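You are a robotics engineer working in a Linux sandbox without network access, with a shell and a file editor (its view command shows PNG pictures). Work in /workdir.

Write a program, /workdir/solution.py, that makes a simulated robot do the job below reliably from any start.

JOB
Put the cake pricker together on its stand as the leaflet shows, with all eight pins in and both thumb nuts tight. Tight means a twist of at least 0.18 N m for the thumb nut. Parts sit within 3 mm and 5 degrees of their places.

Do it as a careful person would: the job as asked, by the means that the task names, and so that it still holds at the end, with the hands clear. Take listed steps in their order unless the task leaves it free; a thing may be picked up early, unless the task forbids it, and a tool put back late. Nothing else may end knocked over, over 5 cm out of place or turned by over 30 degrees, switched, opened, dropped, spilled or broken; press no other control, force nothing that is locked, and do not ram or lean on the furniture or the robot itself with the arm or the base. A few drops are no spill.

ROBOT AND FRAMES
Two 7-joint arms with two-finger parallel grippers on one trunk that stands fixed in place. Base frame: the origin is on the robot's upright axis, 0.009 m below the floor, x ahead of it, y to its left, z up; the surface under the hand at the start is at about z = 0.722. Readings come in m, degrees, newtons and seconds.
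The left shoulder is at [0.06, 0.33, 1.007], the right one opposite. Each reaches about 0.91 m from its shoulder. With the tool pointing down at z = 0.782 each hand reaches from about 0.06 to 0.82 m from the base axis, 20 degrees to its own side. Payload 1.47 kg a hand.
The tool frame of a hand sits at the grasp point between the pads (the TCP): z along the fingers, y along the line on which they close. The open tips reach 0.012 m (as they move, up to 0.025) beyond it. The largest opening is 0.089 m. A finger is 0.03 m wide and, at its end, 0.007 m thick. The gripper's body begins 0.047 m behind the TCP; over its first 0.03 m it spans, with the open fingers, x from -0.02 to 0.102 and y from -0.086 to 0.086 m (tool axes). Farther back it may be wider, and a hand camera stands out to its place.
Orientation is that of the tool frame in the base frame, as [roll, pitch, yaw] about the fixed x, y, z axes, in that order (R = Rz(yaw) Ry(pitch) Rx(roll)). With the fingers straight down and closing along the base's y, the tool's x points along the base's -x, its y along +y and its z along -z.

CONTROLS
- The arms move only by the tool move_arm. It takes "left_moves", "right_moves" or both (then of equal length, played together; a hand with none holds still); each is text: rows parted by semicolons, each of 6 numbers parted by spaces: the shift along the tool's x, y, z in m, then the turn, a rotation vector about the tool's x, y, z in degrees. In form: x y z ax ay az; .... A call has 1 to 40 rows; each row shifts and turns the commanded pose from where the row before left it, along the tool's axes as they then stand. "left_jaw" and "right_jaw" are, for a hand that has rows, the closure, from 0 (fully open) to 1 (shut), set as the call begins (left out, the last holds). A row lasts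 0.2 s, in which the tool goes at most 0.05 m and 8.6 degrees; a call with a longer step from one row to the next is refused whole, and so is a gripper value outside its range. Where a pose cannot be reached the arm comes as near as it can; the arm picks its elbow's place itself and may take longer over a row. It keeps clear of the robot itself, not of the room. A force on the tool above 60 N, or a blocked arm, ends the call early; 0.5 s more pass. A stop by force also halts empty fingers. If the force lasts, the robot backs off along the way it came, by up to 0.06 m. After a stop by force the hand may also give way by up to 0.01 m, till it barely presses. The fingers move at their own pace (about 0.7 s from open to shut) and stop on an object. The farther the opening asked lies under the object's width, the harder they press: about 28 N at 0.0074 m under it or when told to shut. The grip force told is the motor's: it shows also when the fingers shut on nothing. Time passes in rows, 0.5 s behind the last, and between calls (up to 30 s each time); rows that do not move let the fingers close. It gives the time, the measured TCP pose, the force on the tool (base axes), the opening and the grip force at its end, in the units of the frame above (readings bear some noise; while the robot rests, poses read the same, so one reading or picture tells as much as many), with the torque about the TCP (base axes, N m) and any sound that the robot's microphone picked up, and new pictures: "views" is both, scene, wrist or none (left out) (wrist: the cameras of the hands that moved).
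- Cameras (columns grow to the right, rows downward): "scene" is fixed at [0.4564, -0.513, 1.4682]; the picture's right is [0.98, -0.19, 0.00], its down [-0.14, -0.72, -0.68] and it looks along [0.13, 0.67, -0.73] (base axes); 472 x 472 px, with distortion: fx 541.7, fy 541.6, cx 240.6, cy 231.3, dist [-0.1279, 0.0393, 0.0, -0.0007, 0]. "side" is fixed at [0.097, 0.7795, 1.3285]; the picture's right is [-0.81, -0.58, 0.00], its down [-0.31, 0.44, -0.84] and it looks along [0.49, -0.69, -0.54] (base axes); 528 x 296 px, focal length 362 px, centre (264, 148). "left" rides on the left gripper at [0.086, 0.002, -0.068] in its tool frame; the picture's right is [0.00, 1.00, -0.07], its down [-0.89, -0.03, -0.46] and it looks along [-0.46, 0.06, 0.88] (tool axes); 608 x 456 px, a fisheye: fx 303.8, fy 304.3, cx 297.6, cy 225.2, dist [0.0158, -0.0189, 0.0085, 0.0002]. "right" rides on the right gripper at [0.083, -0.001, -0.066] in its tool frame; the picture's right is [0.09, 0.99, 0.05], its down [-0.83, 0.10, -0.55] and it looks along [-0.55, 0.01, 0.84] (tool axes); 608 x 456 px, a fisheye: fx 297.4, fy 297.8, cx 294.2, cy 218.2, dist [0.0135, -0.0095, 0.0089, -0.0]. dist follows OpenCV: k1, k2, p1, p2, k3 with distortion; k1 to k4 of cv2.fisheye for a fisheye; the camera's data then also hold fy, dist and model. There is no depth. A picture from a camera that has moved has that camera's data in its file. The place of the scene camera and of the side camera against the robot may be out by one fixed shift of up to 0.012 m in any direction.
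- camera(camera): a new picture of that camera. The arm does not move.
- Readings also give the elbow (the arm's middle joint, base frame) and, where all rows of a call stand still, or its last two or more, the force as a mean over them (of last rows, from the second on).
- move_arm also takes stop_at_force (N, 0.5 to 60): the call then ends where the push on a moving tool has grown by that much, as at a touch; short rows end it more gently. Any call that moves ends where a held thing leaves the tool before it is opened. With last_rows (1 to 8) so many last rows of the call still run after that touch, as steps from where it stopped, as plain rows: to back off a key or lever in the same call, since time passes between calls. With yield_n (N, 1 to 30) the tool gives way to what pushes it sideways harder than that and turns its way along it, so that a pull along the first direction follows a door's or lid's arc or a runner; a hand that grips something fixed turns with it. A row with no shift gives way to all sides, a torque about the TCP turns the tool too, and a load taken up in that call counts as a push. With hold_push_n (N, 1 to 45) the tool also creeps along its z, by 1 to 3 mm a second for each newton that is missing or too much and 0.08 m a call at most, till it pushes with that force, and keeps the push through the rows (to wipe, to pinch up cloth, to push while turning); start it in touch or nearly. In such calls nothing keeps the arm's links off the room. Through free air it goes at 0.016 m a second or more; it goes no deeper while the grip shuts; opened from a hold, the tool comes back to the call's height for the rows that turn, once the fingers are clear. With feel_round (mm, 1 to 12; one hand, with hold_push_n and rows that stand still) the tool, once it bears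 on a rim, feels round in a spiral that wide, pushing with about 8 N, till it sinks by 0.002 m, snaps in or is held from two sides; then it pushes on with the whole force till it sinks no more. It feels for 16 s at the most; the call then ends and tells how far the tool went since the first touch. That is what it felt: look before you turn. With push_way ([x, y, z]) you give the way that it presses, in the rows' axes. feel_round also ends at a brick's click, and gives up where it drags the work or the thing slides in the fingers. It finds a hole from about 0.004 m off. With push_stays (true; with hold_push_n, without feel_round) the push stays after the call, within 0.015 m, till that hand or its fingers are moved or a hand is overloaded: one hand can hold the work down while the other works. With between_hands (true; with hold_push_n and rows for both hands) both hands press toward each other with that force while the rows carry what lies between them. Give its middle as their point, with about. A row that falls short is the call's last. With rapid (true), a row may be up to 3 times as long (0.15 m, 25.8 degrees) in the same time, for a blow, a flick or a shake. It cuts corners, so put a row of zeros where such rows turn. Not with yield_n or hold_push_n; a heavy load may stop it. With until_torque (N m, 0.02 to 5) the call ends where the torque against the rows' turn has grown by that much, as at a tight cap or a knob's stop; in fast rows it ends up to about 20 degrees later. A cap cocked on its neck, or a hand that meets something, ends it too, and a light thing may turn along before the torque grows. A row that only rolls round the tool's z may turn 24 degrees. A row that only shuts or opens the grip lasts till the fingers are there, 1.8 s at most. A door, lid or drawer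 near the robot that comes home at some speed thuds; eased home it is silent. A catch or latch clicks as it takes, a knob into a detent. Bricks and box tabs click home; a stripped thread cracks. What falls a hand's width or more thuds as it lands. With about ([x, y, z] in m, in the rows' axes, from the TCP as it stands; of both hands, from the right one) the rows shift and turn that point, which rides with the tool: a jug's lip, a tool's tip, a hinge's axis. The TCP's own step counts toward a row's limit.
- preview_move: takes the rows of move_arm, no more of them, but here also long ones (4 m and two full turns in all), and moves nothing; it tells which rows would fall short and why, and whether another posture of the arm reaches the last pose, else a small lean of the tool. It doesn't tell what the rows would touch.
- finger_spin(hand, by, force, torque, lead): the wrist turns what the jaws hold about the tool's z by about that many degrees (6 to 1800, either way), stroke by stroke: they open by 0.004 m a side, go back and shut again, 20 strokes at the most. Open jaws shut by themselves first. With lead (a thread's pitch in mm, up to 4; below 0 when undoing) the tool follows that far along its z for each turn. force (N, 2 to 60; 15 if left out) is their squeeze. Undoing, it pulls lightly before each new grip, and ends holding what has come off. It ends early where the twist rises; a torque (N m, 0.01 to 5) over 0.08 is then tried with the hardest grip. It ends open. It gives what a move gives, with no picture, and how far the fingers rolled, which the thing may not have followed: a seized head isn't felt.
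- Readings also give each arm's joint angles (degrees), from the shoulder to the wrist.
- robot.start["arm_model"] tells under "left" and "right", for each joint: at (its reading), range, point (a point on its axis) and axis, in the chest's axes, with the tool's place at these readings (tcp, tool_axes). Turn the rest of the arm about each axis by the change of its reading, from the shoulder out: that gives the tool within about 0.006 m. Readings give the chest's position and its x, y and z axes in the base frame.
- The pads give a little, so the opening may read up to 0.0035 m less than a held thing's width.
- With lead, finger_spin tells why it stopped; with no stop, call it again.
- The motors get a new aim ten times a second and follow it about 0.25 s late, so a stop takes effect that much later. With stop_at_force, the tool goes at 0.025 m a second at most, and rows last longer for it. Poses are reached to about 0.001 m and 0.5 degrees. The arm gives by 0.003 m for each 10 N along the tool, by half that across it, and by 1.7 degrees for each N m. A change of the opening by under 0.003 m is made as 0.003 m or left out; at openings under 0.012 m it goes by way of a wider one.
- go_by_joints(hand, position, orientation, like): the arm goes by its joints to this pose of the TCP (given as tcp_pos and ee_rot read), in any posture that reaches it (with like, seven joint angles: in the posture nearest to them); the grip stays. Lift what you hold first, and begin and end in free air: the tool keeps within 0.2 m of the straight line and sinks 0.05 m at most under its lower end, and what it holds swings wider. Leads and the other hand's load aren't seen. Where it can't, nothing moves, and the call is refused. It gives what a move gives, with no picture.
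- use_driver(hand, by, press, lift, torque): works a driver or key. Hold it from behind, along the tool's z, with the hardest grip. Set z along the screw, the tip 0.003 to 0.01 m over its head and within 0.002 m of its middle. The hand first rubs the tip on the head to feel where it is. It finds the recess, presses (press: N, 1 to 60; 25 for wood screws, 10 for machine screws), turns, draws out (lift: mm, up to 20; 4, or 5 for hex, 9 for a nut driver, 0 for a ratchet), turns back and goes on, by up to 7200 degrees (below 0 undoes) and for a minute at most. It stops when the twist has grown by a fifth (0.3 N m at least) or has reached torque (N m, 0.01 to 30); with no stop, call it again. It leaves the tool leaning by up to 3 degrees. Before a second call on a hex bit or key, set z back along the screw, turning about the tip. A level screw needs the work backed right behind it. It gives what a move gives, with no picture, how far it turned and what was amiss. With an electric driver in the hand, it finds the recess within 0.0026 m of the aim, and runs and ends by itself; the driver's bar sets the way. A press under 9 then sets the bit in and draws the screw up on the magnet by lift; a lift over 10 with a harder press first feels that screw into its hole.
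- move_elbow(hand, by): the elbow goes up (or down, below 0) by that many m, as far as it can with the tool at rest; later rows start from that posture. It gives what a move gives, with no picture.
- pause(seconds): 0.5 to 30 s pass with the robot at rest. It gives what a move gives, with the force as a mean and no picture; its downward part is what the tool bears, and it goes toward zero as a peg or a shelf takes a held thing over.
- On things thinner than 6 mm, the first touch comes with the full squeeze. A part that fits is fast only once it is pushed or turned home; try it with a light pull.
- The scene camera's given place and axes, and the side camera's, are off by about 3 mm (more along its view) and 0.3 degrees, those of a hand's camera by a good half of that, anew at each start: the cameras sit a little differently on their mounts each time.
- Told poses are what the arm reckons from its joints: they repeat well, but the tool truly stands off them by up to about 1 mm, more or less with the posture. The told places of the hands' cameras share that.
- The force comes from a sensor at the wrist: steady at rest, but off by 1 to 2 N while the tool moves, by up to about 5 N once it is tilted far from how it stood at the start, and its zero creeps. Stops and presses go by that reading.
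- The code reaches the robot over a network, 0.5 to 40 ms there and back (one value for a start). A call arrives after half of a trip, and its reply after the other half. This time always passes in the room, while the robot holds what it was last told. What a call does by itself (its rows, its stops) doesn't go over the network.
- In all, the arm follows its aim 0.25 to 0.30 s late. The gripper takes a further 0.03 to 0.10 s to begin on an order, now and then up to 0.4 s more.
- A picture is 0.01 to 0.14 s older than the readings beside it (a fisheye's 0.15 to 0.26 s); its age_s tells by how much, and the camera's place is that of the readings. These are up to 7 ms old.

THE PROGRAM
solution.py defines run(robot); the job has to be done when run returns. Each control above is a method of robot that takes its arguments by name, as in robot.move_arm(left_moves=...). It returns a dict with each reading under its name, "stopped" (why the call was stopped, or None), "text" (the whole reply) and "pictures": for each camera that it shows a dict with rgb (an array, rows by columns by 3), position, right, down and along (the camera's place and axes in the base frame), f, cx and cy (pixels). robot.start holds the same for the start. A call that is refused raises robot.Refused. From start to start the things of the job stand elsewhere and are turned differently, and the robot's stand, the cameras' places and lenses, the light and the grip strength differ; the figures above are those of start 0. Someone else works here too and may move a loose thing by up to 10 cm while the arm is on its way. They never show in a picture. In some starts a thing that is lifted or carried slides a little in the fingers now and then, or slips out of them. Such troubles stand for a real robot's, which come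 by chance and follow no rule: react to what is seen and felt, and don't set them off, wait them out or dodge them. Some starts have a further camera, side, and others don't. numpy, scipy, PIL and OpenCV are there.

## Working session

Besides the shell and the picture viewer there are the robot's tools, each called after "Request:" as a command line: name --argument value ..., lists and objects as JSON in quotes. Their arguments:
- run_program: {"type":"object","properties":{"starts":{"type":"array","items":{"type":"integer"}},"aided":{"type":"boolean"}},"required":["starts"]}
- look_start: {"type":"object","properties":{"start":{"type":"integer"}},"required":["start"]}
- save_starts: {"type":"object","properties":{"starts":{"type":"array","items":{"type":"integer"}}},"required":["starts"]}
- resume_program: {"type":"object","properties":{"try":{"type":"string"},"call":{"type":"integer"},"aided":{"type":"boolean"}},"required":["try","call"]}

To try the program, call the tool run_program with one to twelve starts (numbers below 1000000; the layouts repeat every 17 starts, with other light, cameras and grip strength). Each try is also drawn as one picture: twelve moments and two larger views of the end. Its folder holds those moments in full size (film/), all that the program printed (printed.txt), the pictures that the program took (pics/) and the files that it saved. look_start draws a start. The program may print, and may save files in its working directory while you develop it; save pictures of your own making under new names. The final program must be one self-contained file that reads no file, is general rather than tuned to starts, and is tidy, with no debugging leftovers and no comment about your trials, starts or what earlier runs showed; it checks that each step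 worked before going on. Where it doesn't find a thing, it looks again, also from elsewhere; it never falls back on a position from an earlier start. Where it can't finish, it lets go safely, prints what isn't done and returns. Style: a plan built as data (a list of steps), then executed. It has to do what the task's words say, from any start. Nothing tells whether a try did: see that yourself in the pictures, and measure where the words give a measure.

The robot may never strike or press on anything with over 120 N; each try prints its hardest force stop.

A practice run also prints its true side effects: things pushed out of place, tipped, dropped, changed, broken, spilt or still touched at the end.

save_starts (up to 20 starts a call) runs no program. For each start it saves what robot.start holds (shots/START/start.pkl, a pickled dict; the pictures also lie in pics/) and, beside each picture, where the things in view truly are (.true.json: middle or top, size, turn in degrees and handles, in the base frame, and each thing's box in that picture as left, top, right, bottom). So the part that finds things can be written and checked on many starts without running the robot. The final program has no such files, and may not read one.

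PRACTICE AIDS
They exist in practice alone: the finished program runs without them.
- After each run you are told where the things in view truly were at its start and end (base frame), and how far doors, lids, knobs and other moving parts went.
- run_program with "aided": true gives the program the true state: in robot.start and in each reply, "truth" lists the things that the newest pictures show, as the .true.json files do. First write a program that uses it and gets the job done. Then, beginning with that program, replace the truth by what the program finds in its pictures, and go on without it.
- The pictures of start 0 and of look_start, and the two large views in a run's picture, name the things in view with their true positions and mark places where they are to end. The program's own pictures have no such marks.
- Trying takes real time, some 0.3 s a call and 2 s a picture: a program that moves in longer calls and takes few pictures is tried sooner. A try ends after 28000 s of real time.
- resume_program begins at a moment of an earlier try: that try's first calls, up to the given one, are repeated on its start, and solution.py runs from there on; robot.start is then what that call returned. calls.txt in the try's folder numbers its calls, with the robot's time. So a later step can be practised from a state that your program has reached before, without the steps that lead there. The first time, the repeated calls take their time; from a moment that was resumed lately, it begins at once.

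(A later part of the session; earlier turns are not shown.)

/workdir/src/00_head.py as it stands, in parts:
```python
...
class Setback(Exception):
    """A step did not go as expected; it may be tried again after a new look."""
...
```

```bash
cd /workdir && cat src/60_steps.py src/70_plan.py
```

```text
# ---------------------------------------------------------------- the steps

# How a flat part is handled: the width gripped, the room left round it, where on it and from which
# headings it may be gripped, and how far it slides down its guides.
Handling = namedtuple("Handling", "width room points headings travel")
HANDLING = {"pin plate": Handling(PLATE_WIDTH, 12 * MM, box((0, -20, 20), (0,), (-6,)), (0, 180), DOWEL_HEIGHT),
            "cover": Handling(KNOB_WIDTH, 20 * MM, box((0,), (0,), (15,)), range(0, 360, 15), STUD_HEIGHT - HEAD_HEIGHT)}

PIN_OPENING = 0.021
NUT_OPENING = 0.040
PIN_LIFT = 1.2 * MM
NUT_LIFT = 2.5 * MM
TWIST_AIMED, TWIST_ENOUGH = 0.25, 0.215

Grasp = namedtuple("Grasp", "part hand heading lean")


class Job(Workplace):
    """The steps of the assembly. Each ends with a check and raises Setback if that fails."""

    # ---- the plate and the cover

    def mount(self, layer):
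        hand, held = self.fetch_flat(layer)
        self.lower_flat(layer, hand, held)
        hand.release()
        home = self.home(layer)
        view = self.go_and_look(hand, tool_for(home.place, attitude(hand.outward(home.place)), IN_PLAIN_SIGHT))
        pose, share = layer.fit(home, [view], freedom(0.01, 0.005, 1.5, 5))
        if share < 0.55 or norm(pose.at(STUDS) - home.at(STUDS)).max() > 5 * MM:
            raise Setback(f"the {layer.name} does not sit in its place")
        self.top = layer
        del self.loose[layer.name]
        self.track_stand([view])

    def seat(self, layer, hand, held):
        """The tool pose at which the held part is in its place, whichever way round is easier."""
        home = self.home(layer)
        tools = [ORIGIN.carried(held, home.turned(turn(UP, angle))) for angle in (0, 180)]
        return min(tools, key=lambda tool: hand.strain(tool.raised(0.025)))

    def fetch_flat(self, layer):
        """Pick up the plate or the cover; gives the hand and the part's pose in its tool frame."""
        part, handling = self.loose.get(layer.name), HANDLING[layer.name]
        if part is None:
            raise Setback(f"the {layer.name} is not to be seen")
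        width = handling.width * self.size[0]
        opening = width + handling.room
        obstacles = [obstacle for obstacle in self.obstacles() if obstacle[0] is not part]
        options = []
        for hand, point, heading, lean in itertools.product(self.hands.values(), handling.points * self.size,
                                                            handling.headings, range(0, 50, 8)):
            grip = pinch(point, heading, lean, width)
            take, put = grip.carried(ORIGIN, part), self.seat(layer, hand, ORIGIN.carried(grip, ORIGIN))
            cost = hand.strain(take.raised(0.04)) + hand.strain(put.raised(0.025)) + crowding(take, opening, obstacles)
            options.append((cost + 0.4 * lean + 0.4 * abs(point[0]) / MM + 4 * abs(toward(heading)[0]), hand, grip))
        _, hand, grip = min(options, key=lambda option: option[0])
        view = self.go_and_look(hand, grip.carried(ORIGIN, part).raised(0.06), opening)
        part, share = layer.fit(part, [view], ANY_WAY, 0.01)
        if share < 0.7:
            raise Setback(f"the {layer.name} is not where it was")
        if part.tilt < 2:
            part = layer.fit(Pose(part.place, turn(UP, part.heading), self.size), [view], freedom(0.01, 0.01, 0, 5))[0]
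        self.reach_round(hand, grip.carried(ORIGIN, part), 0.035, 2 * MM)
        held = part.carried(hand.pose, ORIGIN)
        hand.grip(width, layer.name)
        return hand, held

    def reach_round(self, hand, tool, above, slack):
        """Lower the open fingers round a part; they may touch down within some slack of the pose."""
        hand.move(tool.raised(above))
        if hand.feel(tool, 3, 0.003):
            if hand.pose.place[2] > tool.place[2] + slack:
                raise Setback(f"the {hand.side} fingers met something on their way down")
            hand.move(hand.aim.raised(MM))

    def past_the_load(self, hand, view, seat):
        """A tool pose from which the camera sees most of the stand past the part that is held."""
        home, options = self.home(self.top), []
        marks = np.vstack([solid * (share, 1, 1) for solid in self.top.shape.solids for share in (1, 0.8, 0.5)])
        for swing, ahead, aside in itertools.product(range(-90, 91, 30), (0.02, 0.045, 0.07, 0.1), (0, -0.07, 0.07)):
            heading = tool_heading(seat.axes) + swing
            shift = UP * 0.05 - ahead * toward(heading) + aside * toward(heading + 90)
            tool = hand.within_reach(seat.turned(turn(UP, swing), home.place).shifted(shift))
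            seen = view.sees(home.carried(tool, view.tool).at(marks)).mean()
            slant = norm((tool.at(CAMERA_AT) - home.place) * FLAT)
            options.append((0.01 * hand.strain(tool.raised(-0.05)) + 2 * slant + 5 * max(0, shift[0]) - seen, tool))
        return min(options, key=lambda option: option[0])[1]

    def check_load(self, layer, view, held):
        """Measure how a part sits in the hand, and leave what it hides out of the view."""
        part, share = layer.fit(held.carried(ORIGIN, view.tool), [view], freedom(0.005, 0.003, 2, 3), 8 * MM)
        if share < 0.55:
            raise Setback(f"the {layer.name} has shifted in the fingers")
        view.hide(part.at(layer.shape.solids[0] * (1.02, 1.07, 1)))
        return part.carried(view.tool, ORIGIN)

    def lower_flat(self, layer, hand, held):
        """Lower the held plate or cover over its guides until it rests at its full depth."""
        hand.move(hand.aim.raised(0.03), step=0.01)
        view = hand.look(*self.way_up(hand.aim))
        held = self.check_load(layer, view, held)
        above = HANDLING[layer.name].travel * self.tall + 5 * MM
        for offset in (np.zeros(3), *search_pattern(1.2, 1.3, 1.3)):
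            view = self.go_and_look(hand, self.past_the_load(hand, view, self.seat(layer, hand, held)))
            held = self.check_load(layer, view, held)
            if not self.track_stand([view]):
                raise Setback(f"the {self.top.name} is not where it was")
            seat = self.seat(layer, hand, held).shifted(offset)
            hand.move(seat.raised(0.045), seat.raised(above), step=0.02)
            if not hand.feel(seat.raised(-6 * MM), 6, 1.5 * MM):
                raise Setback(f"the {layer.name} met nothing where it should rest")
            if hand.pose.place[2] < seat.place[2] + 3 * MM:
                return
            hand.move(hand.aim.raised(0.02), step=0.005)
        raise Setback(f"the {layer.name} does not go down")

    # ---- the pins

    def choose_grasp(self, parts, depth, goal, width, opening, swings, obstacles):
        """The easiest way to take one of some upright round parts and to hold it upright at a goal."""
        options = []
        for part, hand in itertools.product(parts, self.hands.values()):
            point, around = part.place - UP * depth, obstacles(part)
            for lean in range(0, 61, 4):
                cost = 0.6 * lean + hand.strain(pinch(goal, hand.outward(goal), lean, width))
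                for swing in swings if cost < 1000 else ():
                    take = pinch(point, hand.outward(point) + swing, lean, width)
                    options.append((cost + hand.strain(take.raised(0.06)) + crowding(take, opening, around),
                                    Grasp(part, hand, hand.outward(point) + swing, lean)))
        if not options:
            raise Setback("no such part is to be seen")
        return min(options, key=lambda option: option[0])[1]

    def fetch_pin(self, goal):
        depth, head = HEAD_HEIGHT / 2 * self.tall - PIN_LIFT, box((-5, 5), (-5, 5), (-20, 5))
        pin, hand, heading, lean = self.choose_grasp(
            self.pins, depth, goal, HEAD_WIDTH, PIN_OPENING, (0, -25, 25, -50, 50),
            lambda part: [(other, head) for other in self.pins if other is not part])
        view = self.go_and_look(hand, pinch(pin.place + UP * 0.035, heading, lean, HEAD_WIDTH)
                                .shifted(-0.015 * toward(heading)), PIN_OPENING)
        found, share = fit_outline(HEAD, pin, [view], freedom(0.005), 4 * MM)
        if share < 0.7:
            raise Setback("the pin is not where it was")
        self.reach_round(hand, pinch(found.place - UP * depth, heading, lean, HEAD_WIDTH), 0.014, 3.5 * MM)
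        hand.grip(HEAD_WIDTH * self.size[0], "pin")
        self.pins.remove(pin)
        hand.move(hand.aim.raised(SHAFT_LENGTH * self.tall + 0.012), step=0.012)
        return hand, lean

    def insert_pin(self, hole):
        if hole in self.filled:
            return
        length, studs = SHAFT_LENGTH * self.tall, STUD_HEIGHT * self.tall
        hand, lean = self.fetch_pin(self.home(PLATE_LAYER).at(PIN_HOLES[hole]) + UP * (length + studs))
        self.watch(hand, lean)
        plate = self.home(PLATE_LAYER)
        point = plate.at(PIN_HOLES[hole])
        seat = pinch(point + UP * PIN_LIFT, hand.outward(point), lean, HEAD_WIDTH)
        hand.move(seat.raised(length + studs + 0.012), seat.raised(length + 8 * MM), step=0.02)
        for offset in search_pattern(2.2, 8, 4):
            tool = seat.shifted(turn(UP, hand.outward(point)) @ offset)
            if offset.any():
                hand.move(hand.aim.raised(3 * MM), tool.raised(hand.aim.place[2] + 3 * MM - tool.place[2]), step=0.002)
            if not hand.feel(tool.raised(length - 8 * MM), 3):
                break
        else:
            raise Setback("the pin does not find its hole")
        hand.feel(tool.raised(studs + 2 * MM if offset.any() or hole not in range(2, 6) else 0.013), 3, 0.004)
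        hand.release()
        self.filled |= filled_holes(self.watch(hand, lean, NUT_OPENING), self.home(PLATE_LAYER))
        if hole not in self.filled:
            raise Setback("the pin does not sit in its hole")

    # ---- the thumb nuts

    def stud(self, number):
        """The point at which a stud comes through the cover."""
        return self.home(COVER_LAYER).at(STUDS[number])

    def round_the_nut(self, nut):
        """The obstacles near a nut; behind the stand the leaflet may lean close beyond it."""
        found = self.obstacles() + [(other, NUT.solids[0]) for other in self.nuts if other is not nut]
        if nut.place[0] > self.stand.place[0] + 0.05 and abs(nut.place[1] - self.stand.place[1]) < 0.3:
            wall = Pose(nut.place + (0.055, 0, 0), turn((0, 1, 0), 25))
            found.append((wall, box((0, 200), (-200, 200), (-50, 300))))
        return found

    def fetch_nut(self, goal):
        """Pick up a nut; gives the hand, its lean and the nut's pose in the tool frame."""
        height = NUT_HEIGHT * self.tall
        nut, hand, heading, lean = self.choose_grasp(self.nuts, height - NUT_LIFT, goal, NUT_WIDTH, NUT_OPENING,
                                                     range(-120, 121, 10), self.round_the_nut)
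        views = [self.go_and_look(hand, pinch(nut.place + UP * rise, heading, lean, NUT_WIDTH), NUT_OPENING)
                 for rise in (0.1, 0.02)]
        found = fit_outline(NUT, nut, views, freedom(0.005, 0.002))[0]
        found, share = fit_outline(NUT, found, views[1:], freedom(0.002), 2 * MM)
        if share < 0.55:
            raise Setback("the thumb nut is not where it was")
        tool = pinch(found.place - UP * height, heading, lean, NUT_WIDTH)
        hand.move(tool.raised(height + 4 * MM))
        hand.feel(tool.raised(-6 * MM), 3)
        error = hand.pose.at(gripper_hull(NUT_OPENING))[:, 2].min() - (found.place[2] - height)
        if error > height - 6 * MM:
            raise Setback(f"the {hand.side} fingers met something on their way down")
        if abs(error) < 4 * MM:
            found = fit_outline(NUT, found.raised(error), views[1:], freedom(0.005), 3 * MM)[0]
        hand.move(pinch(found.place - UP * (height - NUT_LIFT - error * (error >= 4 * MM)), heading, lean, NUT_WIDTH))
        held = found.carried(hand.pose, ORIGIN)
        hand.grip(NUT_WIDTH * self.size[0], "thumb nut")
        self.nuts.remove(nut)
        return hand, lean, held

    def start_nut(self, number):
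        """Set a nut on a stud, and make sure with a light pull that its thread has caught."""
        hand, lean, held = self.fetch_nut(self.stud(number) + UP * 0.04)
        view = self.watch(hand, lean)
        nut, share = fit_outline(NUT, held.carried(ORIGIN, view.tool), [view], freedom(0.003), 3 * MM)
        if share < 0.5:
            raise Setback("the thumb nut has shifted in the fingers")
        stud = self.stud(number)
        seat = view.tool.turned(turn(UP, hand.outward(stud) - tool_heading(view.tool.axes)), nut.place)
        seat = seat.shifted(stud + UP * NUT_HEIGHT * self.tall - nut.place)
        tip = (STUD_HEIGHT + PLATE_LEVEL - COVER_LEVEL) * self.tall
        hand.move(seat.raised(0.06), seat.raised(tip + 7 * MM), step=0.02)
        for offset in search_pattern(1.3, 4, 2.7):
            tool = seat.shifted(turn(UP, hand.outward(stud)) @ offset)
            hand.move(tool.raised(hand.aim.place[2] - tool.place[2]))
            unloaded = hand.force[2]
            if not hand.feel(tool, 4, MM):
                raise Setback("the thumb nut met nothing where the stud should be")
            hand.move(hand.aim.raised(3.5 * MM))
            if hand.force[2] < unloaded - 0.7:
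                break
        else:
            raise Setback("the thumb nut does not catch the thread")
        hand.feel(hand.aim.raised(-8 * MM), 3, MM)
        hand.release()
        self.started.add(number)

    def reach_nut(self, number):
        """Bring open fingers straight down round the nut on a stud; gives the hand and the gap under the nut."""
        hand = self.nearest_hand(self.stud(number))
        self.watch(hand, opening=NUT_OPENING)
        stud, height = self.stud(number), NUT_HEIGHT * self.tall
        tool = pinch(stud, hand.outward(stud), 0, NUT_WIDTH)
        view = hand.look(tool.raised(0.07), tool.raised(0.04), step=0.02)
        nut, share = fit_outline(NUT, Pose(stud + UP * (height + 3 * MM), None, self.size), [view], freedom(0.3 * MM, 0.01))
        if share < 0.45:
            raise Setback("the thumb nut is not on its stud")
        gap = nut.place[2] - stud[2] - height
        self.reach_round(hand, tool.raised(max(gap, 0) + 3 * MM), height, 2 * MM)
        return hand, gap

    def run_down(self, number):
        """Spin a nut down until it bears on the cover."""
        hand, _ = self.reach_nut(number)
        for _ in range(5):
            stopped = hand.call("finger_spin", hand=hand.side, by=1080, force=15, torque=0.1, lead=1.0)["stopped"]
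            if stopped:
                break
        hand.aim = hand.pose
        hand.release()
        if "twist" not in (stopped or ""):
            raise Setback(f"the thumb nut does not come to bear: {stopped or 'it spins freely'}")

    def tighten(self, number):
        """Twist a nut a little at a time, pressing the stand to the table so that it does not turn along."""
        hand, gap = self.reach_nut(number)
        if gap > 3 * MM:
            raise Setback("the thumb nut is not down on the cover")
        slack, most = hand.reading("wrist_torque")[2], 0.0
        hand.set_opening(0)
        hand.play([hand.aim.raised(-1.5 * MM)] * 2)
        for _ in range(30):
            hand.play([hand.aim.turned(turn(UP, -3))] * 3)
            most = max(most, hand.reading("wrist_torque")[2] - slack)
            if most >= TWIST_AIMED:
                break
        hand.play([hand.aim.raised(1.5 * MM)])
        hand.release()
        if most < TWIST_ENOUGH:
            raise Setback(f"the thumb nut took a twist of only {most:.2f} N m")
        print(f"Thumb nut {number + 1} took a twist of {most:.2f} N m.")

    # ---- tidying up

    def clear_hands(self):
        for hand in sorted(self.hands.values(), key=lambda hand: hand.aim.place[2]):
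            self.rest(hand)

    def let_go(self):
        """Set down what a hand holds where it was taken."""
        for hand in self.hands.values():
            if hand.holds:
                if norm(hand.aim.place - hand.taken_at.place) > 5 * MM:
                    hand.move(*self.route(hand, hand.taken_at.raised(0.07)))
                    hand.feel(hand.taken_at, 3, 0.004)
                hand.release()
            hand.taken_at = None


# ---------------------------------------------------------------- the plan

Step = namedtuple("Step", "title action arguments", defaults=((),))
ATTEMPTS = 4


def make_plan():
    plan = [Step("find the parts", Job.survey),
            Step("put the pin plate on the stand", Job.mount, (PLATE_LAYER,))]
    for row, holes in (("back", BACK_ROW), ("front", FRONT_ROW)):
        plan += [Step(f"put pin {n} into the {row} row", Job.insert_pin, (hole,)) for n, hole in enumerate(holes, 1)]
    plan.append(Step("put the cover on the pins", Job.mount, (COVER_LAYER,)))
    for stud in range(len(STUDS)):
        plan += [Step(f"set thumb nut {stud + 1} on its stud", Job.start_nut, (stud,)),
                 Step(f"screw thumb nut {stud + 1} down", Job.run_down, (stud,))]
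    plan += [Step(f"tighten thumb nut {stud + 1}", Job.tighten, (stud,)) for stud in range(len(STUDS))]
    return plan + [Step("take the hands clear", Job.clear_hands)]


def succeeds(robot, title, action, *arguments):
    try:
        action(*arguments)
    except (Setback, robot.Refused) as trouble:
        print(f"Could not {title}: {trouble}.")
        return False
    return True


def carry_out(robot, job, step):
    """Try a step a few times, with empty hands and a new look over the table in between."""
    for attempt in range(ATTEMPTS):
        if attempt and step.action is not Job.survey:
            succeeds(robot, "find the parts again", job.survey)
        if succeeds(robot, step.title, step.action, job, *step.arguments):
            return True
        succeeds(robot, "let go", job.let_go)
    return False


def run(robot):
    job, plan = Job(robot), make_plan()
    for number, step in enumerate(plan):
        if not carry_out(robot, job, step):
            succeeds(robot, "take the hands clear", job.clear_hands)
            print("Not done: " + "; ".join(step.title for step in plan[number:]) + ".")
            return
    print("The cake pricker is put together.")
```

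```bash
cd /workdir && cat dev/build.sh dev/shim.py dev/shim2.py dev/lib.py dev/tr.sh dev/mont.py dev/crop.py; ls runs | tail -30; df -h /workdir | tail -1
```

```text
#!/bin/bash
# build.sh [RESUME tuple] [UPTO]
cd /workdir; (cat src/*.py dev/shim.py; echo; echo "RESUME = ${1:-None}; UPTO = ${2:-99}"; cat dev/shim2.py $3) > solution.py; python3 -m pyflakes solution.py 2>/dev/null; python3 -c "import ast;ast.parse(open('solution.py').read())"


import pickle as _pickle
_run = run


class _Log:
    def __init__(self, robot):
        self._r, self.start, self.Refused, self._n = robot, robot.start, robot.Refused, 0
        self._f = open('log.pkl', 'wb')
        self._t = open('trace.txt', 'w')
        self._keep('start', {}, robot.start)

    def _keep(self, name, args, reply):
        slim = dict(reply)
        slim['pictures'] = {}
        for c, p in (reply.get('pictures') or {}).items():
            slim['pictures'][c] = dict(p, rgb=cv2.imencode('.png', np.ascontiguousarray(p['rgb']))[1])
        _pickle.dump((name, args, slim), self._f)
        self._f.flush()
        h = args.get('hand') or ('left' if 'left_moves' in args else 'right')
        brief = {k: (v.count(';') + 1 if k.endswith('_moves') else round(v, 3) if isinstance(v, float) else v) for k, v in args.items()}
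        extra = [l for l in reply.get('text', '').split('\n') if not l.startswith(('left_', 'right_', 't:', 'chest')) and 'joints allow' not in l]
        print(self._n, name, brief, reply.get('t'), *[reply.get(h + k) for k in ('_tcp_pos', '_ee_rot', '_contact_force', '_wrist_torque', '_width', '_gripper_force')],
              [round(a) for a in reply.get(h + '_joint angles', [])], reply.get('stopped') or '', extra or '', file=self._t, flush=True)

    def __getattr__(self, name):
        def call(**args):
            self._n += 1
            try:
                reply = getattr(self._r, name)(**args)
            except self._r.Refused as e:
                self._keep(name, args, {'text': 'REFUSED ' + str(e), 'refused': True})
                raise
            self._keep(name, args, reply)
            return reply
        return call


def run(robot):
    global _LOG
    _LOG = _Log(robot)
    _run(_LOG)


# ---- dev only: per-step snapshots, resume, fit notes
_carry = carry_out
_notes = open('notes.txt', 'w')
def _note(*a): print(_LOG._n, *a, file=_notes, flush=True)
def _p(p): return '%s y%.2f t%.1f' % (np.round(p.place * 1000, 1), p.heading, p.tilt) if p is not None else None
_state = {'k': 0}
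def carry_out(robot, job, step):
    k = _state['k']; _state['k'] += 1
    if RESUME:
        if k < RESUME[1]: return True
        if k == RESUME[1]:
            d, hands = _pickle.load(open(f'/workdir/runs/{RESUME[0]}/state{k}.pkl', 'rb'))
            def back(x):
                if isinstance(x, tuple) and x and isinstance(x[0], str) and x[0] == 'POSE': return Pose(*x[1:])
                if isinstance(x, tuple) and x and isinstance(x[0], str) and x[0] == 'LAYER': return [l for l in (STAND_LAYER, PLATE_LAYER, COVER_LAYER) if l.name == x[1]][0]
                if isinstance(x, dict): return {a: back(b) for a, b in x.items()}
                if isinstance(x, (list, tuple)): return type(x)(back(b) for b in x)
                return x
            job.__dict__.update(back(d))
            for s, (m, g) in hands.items(): job.hands[s].mount, job.hands[s].gains = m, g
    def plain(x):
        if isinstance(x, Pose): return ('POSE', x.place, x.axes, x.size)
        if isinstance(x, Layer): return ('LAYER', x.name)
        if isinstance(x, dict): return {a: plain(b) for a, b in x.items()}
        if isinstance(x, list): return [plain(b) for b in x]
        if isinstance(x, tuple): return tuple(plain(b) for b in x)
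        return x
    _pickle.dump((plain({a: b for a, b in job.__dict__.items() if a != 'hands'}), {s: (h.mount, h.gains) for s, h in job.hands.items()}), open(f'state{k}.pkl', 'wb'))
    _note('STEP', k, step.title)
    if k >= UPTO: return True
    return _carry(robot, job, step)
_succeeds = succeeds
def succeeds(robot, title, action, *a):
    ok = _succeeds(robot, title, action, *a)
    if not ok: print('   (call %d)' % _LOG._n); _note('FAILED', title)
    return ok
import sys as _sys
def _spy(f, name):
    def g(*a, **k):
        r = f(*a, **k); who = _sys._getframe(1).f_code.co_name
        if not who.startswith(('find_', '<')):
            guess = [x for x in a if isinstance(x, Pose)][0]
            _note('  ', who, name, _p(r[0]), 'd', np.round((r[0].place - guess.place) * 1000, 1), 'q%.2f' % r[1])
        return r
    return g
STAND_LAYER = STAND_LAYER._replace(fit=_spy(STAND_LAYER.fit, 'stand'))
PLATE_LAYER = PLATE_LAYER._replace(fit=_spy(PLATE_LAYER.fit, 'plate'))
COVER_LAYER = COVER_LAYER._replace(fit=_spy(COVER_LAYER.fit, 'cover'))
fit_outline = _spy(fit_outline, '')
_stock, _choose = Job.take_stock, Job.choose_grasp
def _take_stock(j, *a):
    r = _stock(j, *a); _note('stock', r, np.round(j.size, 3), 'table %.4f' % j.table, _p(j.stand), [_p(p) for p in j.loose.values()], len(j.pins), [_p(p) for p in j.nuts]); return r
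def _choose_grasp(j, *a):
    r = _choose(j, *a); _note('   grasp', _p(r.part), r.hand.side, 'h%.0f l%.0f' % (r.heading, r.lean)); return r
Job.take_stock, Job.choose_grasp = _take_stock, _choose_grasp
import sys,glob,pickle,json,time
sys.path.insert(0,'/workdir/dev')
from cam import readlog
exec(compile(''.join(open(f).read() for f in sorted(glob.glob('/workdir/src/*.py'))),'/workdir/solution.py','exec'))
np.set_printoptions(precision=2,suppress=True,linewidth=170)
def rawview(r,h): return View(r['pictures'][h],Pose(r[h+'_tcp_pos'],Rotation.from_euler('xyz',r[h+'_ee_rot'],degrees=True).as_matrix()),r[h+'_width'])
class Run:
    def __init__(s,name):
        s.L=readlog(name); s.cal={}
        for h in('left','right'):
            vs=[rawview(r,h) for _,_,r in s.L if h in r['pictures'] and r.get(h+'_width',0)>0.088][:4]
            if vs: s.cal[h]=(mount_error(vs),colour_gains(vs))
    def view(s,i,h=None):
        r=s.L[i][2]; h=h or [c for c in r['pictures'] if c in s.cal][0]
        v=rawview(r,h); v.place=v.place+v.tool.axes@s.cal[h][0]; v.rgb=v.rgb*s.cal[h][1]; return v
def truth(s,name):
    th={}
    for k in (s%17,s%17+17,s%17+34):
        for f in glob.glob(f'/workdir/shots/{k}/pics/*.true.json'):
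            for t in json.load(open(f))['things']:
                if t['name']==name and all(norm(np.subtract(c,t['centre']))>0.004 for c in th): th[tuple(t['centre'])]=t
    return list(th.values())
def scales(s):
    t=truth(s,'pricker stand')[0]; p=truth(s,'pricker pin')[0]
    return np.array([t['size'][0]/0.188]*2+[(t['size'][2]+p['size'][2])/0.129]),t['foot_top_z'][0]
def draw(v,items=(),K=2):
    im=cv2.resize(np.clip(v.rgb[...,::-1],0,255).astype(np.uint8),None,fx=K,fy=K,interpolation=cv2.INTER_CUBIC)
    for px,c in items:
        for p in np.atleast_2d(px): cv2.circle(im,tuple(int(a) for a in (p+.5)*K),1,c,-1)
    return im
class Done(BaseException): pass
class Replay:
    class Refused(Exception): pass
    def __init__(s,name,upto=10**9): s.L=readlog(name); s.start=s.L[0][2]; s.n=0; s.upto=min(upto,len(s.L)-1)
    def __getattr__(s,name):
        def call(**a):
            if s.n>=s.upto: raise Done()
            s.n+=1; n,args,r=s.L[s.n]
            if n!=name or set(a)!=set(args): print('diverged at',s.n,name,list(a),n,list(args)); raise Done()
            if r.get('refused'): raise s.Refused(r['text'])
            return r
        return call
#!/bin/bash
# run-dir-glob  from to
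sed -n "$(($2+1)),$(($3+1))p" runs/$1*/trace.txt | sed -e "s/move_arm //; s/'//g; s/_moves//; s/, /,/g; s/: /:/g; s/stopped in row \([0-9]*\) ([a-z ]*):the force on the tool changed by as much as was asked; the commanded pose now lies on the rows line,as far along as the tool got/TOUCH\1/g; s/,views:wrist/,V/; s/stop_at_force/saf/" | cut -c1-${4:-260}
import sys,cv2,numpy as np
from cam import load
out=sys.argv[1]; cols=int(sys.argv[2]); sc=float(sys.argv[3]); ims=[]
for f in sys.argv[4:]:
    im=cv2.imread(f) if f.endswith('png') else load(f).rgb[...,::-1].copy()
    im=cv2.resize(im,None,fx=sc,fy=sc,interpolation=cv2.INTER_CUBIC if sc>1 else cv2.INTER_AREA)
    cv2.putText(im,f[-24:],(3,12),0,0.42,(0,255,255),1)
    ims.append(im)
h=max(i.shape[0] for i in ims); w=max(i.shape[1] for i in ims)
M=np.zeros((h*((len(ims)+cols-1)//cols),w*cols,3),np.uint8)
for k,i in enumerate(ims): M[k//cols*h:k//cols*h+i.shape[0],k%cols*w:k%cols*w+i.shape[1]]=i
cv2.imwrite(out,M)
import sys,cv2,numpy as np
sys.path.insert(0,'dev')
from cam import load
# out cols size  file,x,y,half ...
out=sys.argv[1]; cols=int(sys.argv[2]); S=int(sys.argv[3]); ims=[]
for a in sys.argv[4:]:
    f,x,y,h=a.split(','); x,y,h=int(x),int(y),int(h)
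    im=cv2.copyMakeBorder(load(f).rgb[...,::-1].copy(),h,h,h,h,0)[y:y+2*h,x:x+2*h]
    im=cv2.resize(im,(S,S),interpolation=cv2.INTER_CUBIC)
    k=S/(2*h); st=10 if h<=40 else 20 if h<100 else 50
    for t in range((x-h)//st*st+st,x+h,st): cv2.line(im,(int((t-x+h+.5)*k),0),(int((t-x+h+.5)*k),6),(0,255,255)); cv2.putText(im,str(t),(int((t-x+h)*k)-8,17),0,0.35,(0,255,255))
    for t in range((y-h)//st*st+st,y+h,st): cv2.line(im,(0,int((t-y+h+.5)*k)),(6,int((t-y+h+.5)*k)),(0,255,255)); cv2.putText(im,str(t),(8,int((t-y+h+.5)*k)+3),0,0.35,(0,255,255))
    ims.append(im)
M=np.zeros((S*((len(ims)+cols-1)//cols),S*cols,3),np.uint8)
for k,i in enumerate(ims): M[k//cols*S:k//cols*S+S,k%cols*S:k%cols*S+S]=i
cv2.imwrite(out,M)
002_start0
003_start0
005_start0
005_start11
005_start3
006_start0
007_start10
007_start4
007_start5
007_start8
008_start0
009_start0
010_start0
011_start0
012_start0
013_start0
014_start0
015_start1
015_start3
/dev/vda        252G  1.8G   80G   3% /
```

```bash
cd /workdir && python3 - <<'E'
import re
p='src/60_steps.py'; s=open(p).read()
s=s.replace('''        if share < 0.55:
            raise Setback("the thumb nut is not where it was")''','''        if share < 0.42:
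            raise Setback("the thumb nut is not where it was")''')
open(p,'w').write(s)
E
dev/build.sh
```

```text
(no output)
```

Request:
run_program --starts '[0,2,4,6]'

```text
start 0: the program ran to its end; ended at 784 s after 229 calls; force stops 0; side effects: none; picture: runs/016_start0/film.png
truly, at the start (base frame, m): pricker stand middle [0.663, 0.136, 0.756], turned -92.0 degrees; pin plate middle [0.57, 0.444, 0.759], turned -79.0 degrees; pricker pin middle [0.657, -0.078, 0.759], turned -112.0 degrees; pricker pin middle [0.651, -0.117, 0.759], turned -154.0 degrees; pricker pin middle [0.646, -0.156, 0.759], turned 66.0 degrees; pricker pin middle [0.64, -0.196, 0.759], turned -154.0 degrees; pricker pin middle [0.608, -0.071, 0.759], turned -34.0 degrees; pricker pin middle [0.603, -0.11, 0.759], turned -162.0 degrees; pricker pin middle [0.597, -0.149, 0.759], turned 38.0 degrees; pricker pin middle [0.591, -0.189, 0.759], turned -157.0 degrees; pricker cover middle [0.679, 0.432, 0.765], turned 92.0 degrees; thumb nut middle [0.766, -0.02, 0.729], turned 30.0 degrees; thumb nut middle [0.697, -0.158, 0.737], turned 77.0 degrees; plate board middle [0.616, 0.437, 0.733], turned -86.0 degrees; pin board middle [0.619, -0.133, 0.75], turned -98.0 degrees
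truly, at the end (base frame, m): pricker stand middle [0.663, 0.138, 0.756], turned -92.0 degrees; pin plate middle [0.663, 0.138, 0.793], turned 88.0 degrees; pricker pin middle [0.647, 0.154, 0.767], turned -107.0 degrees; pricker pin middle [0.646, 0.124, 0.767], turned 71.0 degrees; pricker pin middle [0.648, 0.183, 0.767], turned -107.0 degrees; pricker cover middle [0.664, 0.138, 0.816], turned 88.0 degrees; thumb nut middle [0.666, 0.205, 0.807], turned -102.0 degrees; thumb nut middle [0.661, 0.071, 0.807], turned -36.0 degrees; plate board middle [0.616, 0.437, 0.733], turned -86.0 degrees
Thumb nut 1 took a twist of 0.29 N m.
Thumb nut 2 took a twist of 0.28 N m.
The cake pricker is put together.

start 2: the program ran to its end; ended at 465 s after 207 calls; force stops 0; side effects: none; picture: runs/016_start2/film.png
truly, at the start (base frame, m): pricker stand middle [0.605, 0.206, 0.716], turned -87.0 degrees; pin plate middle [0.48, 0.489, 0.718], turned -134.0 degrees; pricker pin middle [0.6, 0.021, 0.72], turned 117.0 degrees; pricker pin middle [0.601, -0.017, 0.72], turned 108.0 degrees; pricker pin middle [0.602, -0.056, 0.72], turned 24.0 degrees; pricker pin middle [0.619, -0.079, 0.72], turned 146.0 degrees; pricker pin middle [0.553, 0.02, 0.72], turned -89.0 degrees; pricker pin middle [0.553, -0.018, 0.72], turned 138.0 degrees; pricker pin middle [0.554, -0.057, 0.72], turned 78.0 degrees; pricker pin middle [0.539, -0.107, 0.72], turned 83.0 degrees; pricker cover middle [0.563, 0.455, 0.724], turned 58.0 degrees; thumb nut middle [0.7, 0.135, 0.688], turned -69.0 degrees; thumb nut middle [0.655, -0.258, 0.688], turned 81.0 degrees; pin board middle [0.573, -0.037, 0.71], turned -89.0 degrees
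truly, at the end (base frame, m): pricker stand middle [0.605, 0.206, 0.716], turned -87.0 degrees; pin plate middle [0.606, 0.207, 0.756], turned 93.0 degrees; pricker pin middle [0.592, 0.163, 0.728], turned 168.0 degrees; pricker pin middle [0.624, 0.164, 0.728], turned 136.0 degrees; pricker pin middle [0.62, 0.251, 0.728], turned 130.0 degrees; pricker cover middle [0.607, 0.206, 0.781], turned 93.0 degrees; thumb nut middle [0.619, 0.263, 0.775], turned -168.0 degrees; thumb nut middle [0.655, -0.258, 0.688], turned 81.0 degrees; plate board middle [0.527, 0.477, 0.691], turned -116.0 degrees
Could not put pin 1 into the back row: the left hand did not reach its pose.
   (call 22)
Could not screw thumb nut 1 down: the thumb nut is not on its stud.
   (call 174)
Could not screw thumb nut 1 down: the thumb nut is not on its stud.
   (call 185)
Could not screw thumb nut 1 down: the thumb nut is not on its stud.
   (call 195)
Could not screw thumb nut 1 down: the thumb nut is not on its stud.
   (call 205)
Not done: screw thumb nut 1 down; set thumb nut 2 on its stud; screw thumb nut 2 down; tighten thumb nut 1; tighten thumb nut 2; take the hands clear.

start 4: the program ran to its end; ended at 631 s after 272 calls; force stops 0; side effects: none; picture: runs/016_start4/film.png
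truly, at the start (base frame, m): pricker stand middle [0.663, 0.175, 0.825], turned -86.0 degrees; pin plate middle [0.644, 0.447, 0.828], turned -84.0 degrees; pricker pin middle [0.648, -0.022, 0.829], turned -106.0 degrees; pricker pin middle [0.653, -0.064, 0.829], turned -126.0 degrees; pricker pin middle [0.658, -0.107, 0.829], turned 50.0 degrees; pricker pin middle [0.663, -0.15, 0.829], turned 26.0 degrees; pricker pin middle [0.594, -0.028, 0.829], turned -83.0 degrees; pricker pin middle [0.6, -0.071, 0.829], turned 129.0 degrees; pricker pin middle [0.605, -0.114, 0.829], turned -59.0 degrees; pricker pin middle [0.594, -0.176, 0.829], turned -128.0 degrees; pricker cover middle [0.764, 0.453, 0.835], turned -79.0 degrees; thumb nut middle [0.801, 0.08, 0.797], turned -146.0 degrees; thumb nut middle [0.794, -0.061, 0.797], turned 103.0 degrees; pin board middle [0.624, -0.09, 0.819], turned -83.0 degrees
truly, at the end (base frame, m): pricker stand middle [0.663, 0.175, 0.825], turned -86.0 degrees; pin plate middle [0.662, 0.176, 0.866], turned 94.0 degrees; pricker pin middle [0.681, 0.161, 0.837], turned -103.0 degrees; pricker pin middle [0.683, 0.129, 0.837], turned -130.0 degrees; pricker pin middle [0.643, 0.191, 0.837], turned 49.0 degrees; pricker pin middle [0.645, 0.159, 0.837], turned 63.0 degrees; pricker pin middle [0.68, 0.193, 0.837], turned -50.0 degrees; pricker pin middle [0.678, 0.225, 0.837], turned 153.0 degrees; pricker pin middle [0.624, 0.16, 0.799], turned 79.0 degrees; pricker pin middle [0.641, 0.223, 0.837], turned -71.0 degrees; pricker cover middle [0.764, 0.453, 0.835], turned -79.0 degrees; thumb nut middle [0.801, 0.08, 0.797], turned -146.0 degrees; thumb nut middle [0.794, -0.061, 0.797], turned 103.0 degrees; plate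 board middle [0.698, 0.453, 0.8], turned -84.0 degrees
Could not put pin 4 into the back row: the pin does not find its hole.
   (call 112)
Could not put pin 3 into the front row: the pin does not sit in its hole.
   (call 174)
Could not put pin 4 into the front row: no such part is to be seen.
   (call 208)
Could not put pin 4 into the front row: no such part is to be seen.
   (call 230)
Could not put pin 4 into the front row: no such part is to be seen.
   (call 250)
Could not put pin 4 into the front row: no such part is to be seen.
   (call 270)
Not done: put pin 4 into the front row; put the cover on the pins; set thumb nut 1 on its stud; screw thumb nut 1 down; set thumb nut 2 on its stud; screw thumb nut 2 down; tighten thumb nut 1; tighten thumb nut 2; take the hands clear.

start 6: the program ran to its end; ended at 750 s after 237 calls; force stops 0; side effects: none; picture: runs/016_start6/film.png
truly, at the start (base frame, m): pricker stand middle [0.63, 0.051, 0.811], turned -83.0 degrees; pin plate middle [0.548, 0.41, 0.812], turned 79.0 degrees; pricker pin middle [0.632, -0.119, 0.814], turned -171.0 degrees; pricker pin middle [0.641, -0.157, 0.814], turned -81.0 degrees; pricker pin middle [0.65, -0.195, 0.814], turned -28.0 degrees; pricker pin middle [0.66, -0.233, 0.814], turned -147.0 degrees; pricker pin middle [0.584, -0.13, 0.814], turned -91.0 degrees; pricker pin middle [0.593, -0.169, 0.814], turned 9.0 degrees; pricker pin middle [0.603, -0.207, 0.814], turned -53.0 degrees; pricker pin middle [0.612, -0.245, 0.814], turned -105.0 degrees; pricker cover middle [0.673, 0.426, 0.819], turned 84.0 degrees; thumb nut middle [0.764, 0.04, 0.784], turned 121.0 degrees; thumb nut middle [0.653, -0.395, 0.784], turned -110.0 degrees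; pin board middle [0.617, -0.183, 0.805], turned -76.0 degrees
truly, at the end (base frame, m): pricker stand middle [0.63, 0.052, 0.811], turned -83.0 degrees; pin plate middle [0.63, 0.053, 0.849], turned -83.0 degrees; pricker pin middle [0.611, 0.066, 0.822], turned -137.0 degrees; pricker pin middle [0.608, 0.095, 0.822], turned 37.0 degrees; pricker pin middle [0.615, 0.036, 0.822], turned -62.0 degrees; pricker pin middle [0.618, 0.007, 0.822], turned -49.0 degrees; pricker cover middle [0.63, 0.053, 0.874], turned 97.0 degrees; thumb nut middle [0.638, -0.014, 0.864], turned 51.0 degrees; thumb nut middle [0.622, 0.119, 0.864], turned -159.0 degrees; plate board middle [0.625, 0.41, 0.786], turned -92.0 degrees
Thumb nut 1 took a twist of 0.25 N m.
Thumb nut 2 took a twist of 0.26 N m.
The cake pricker is put together.
```

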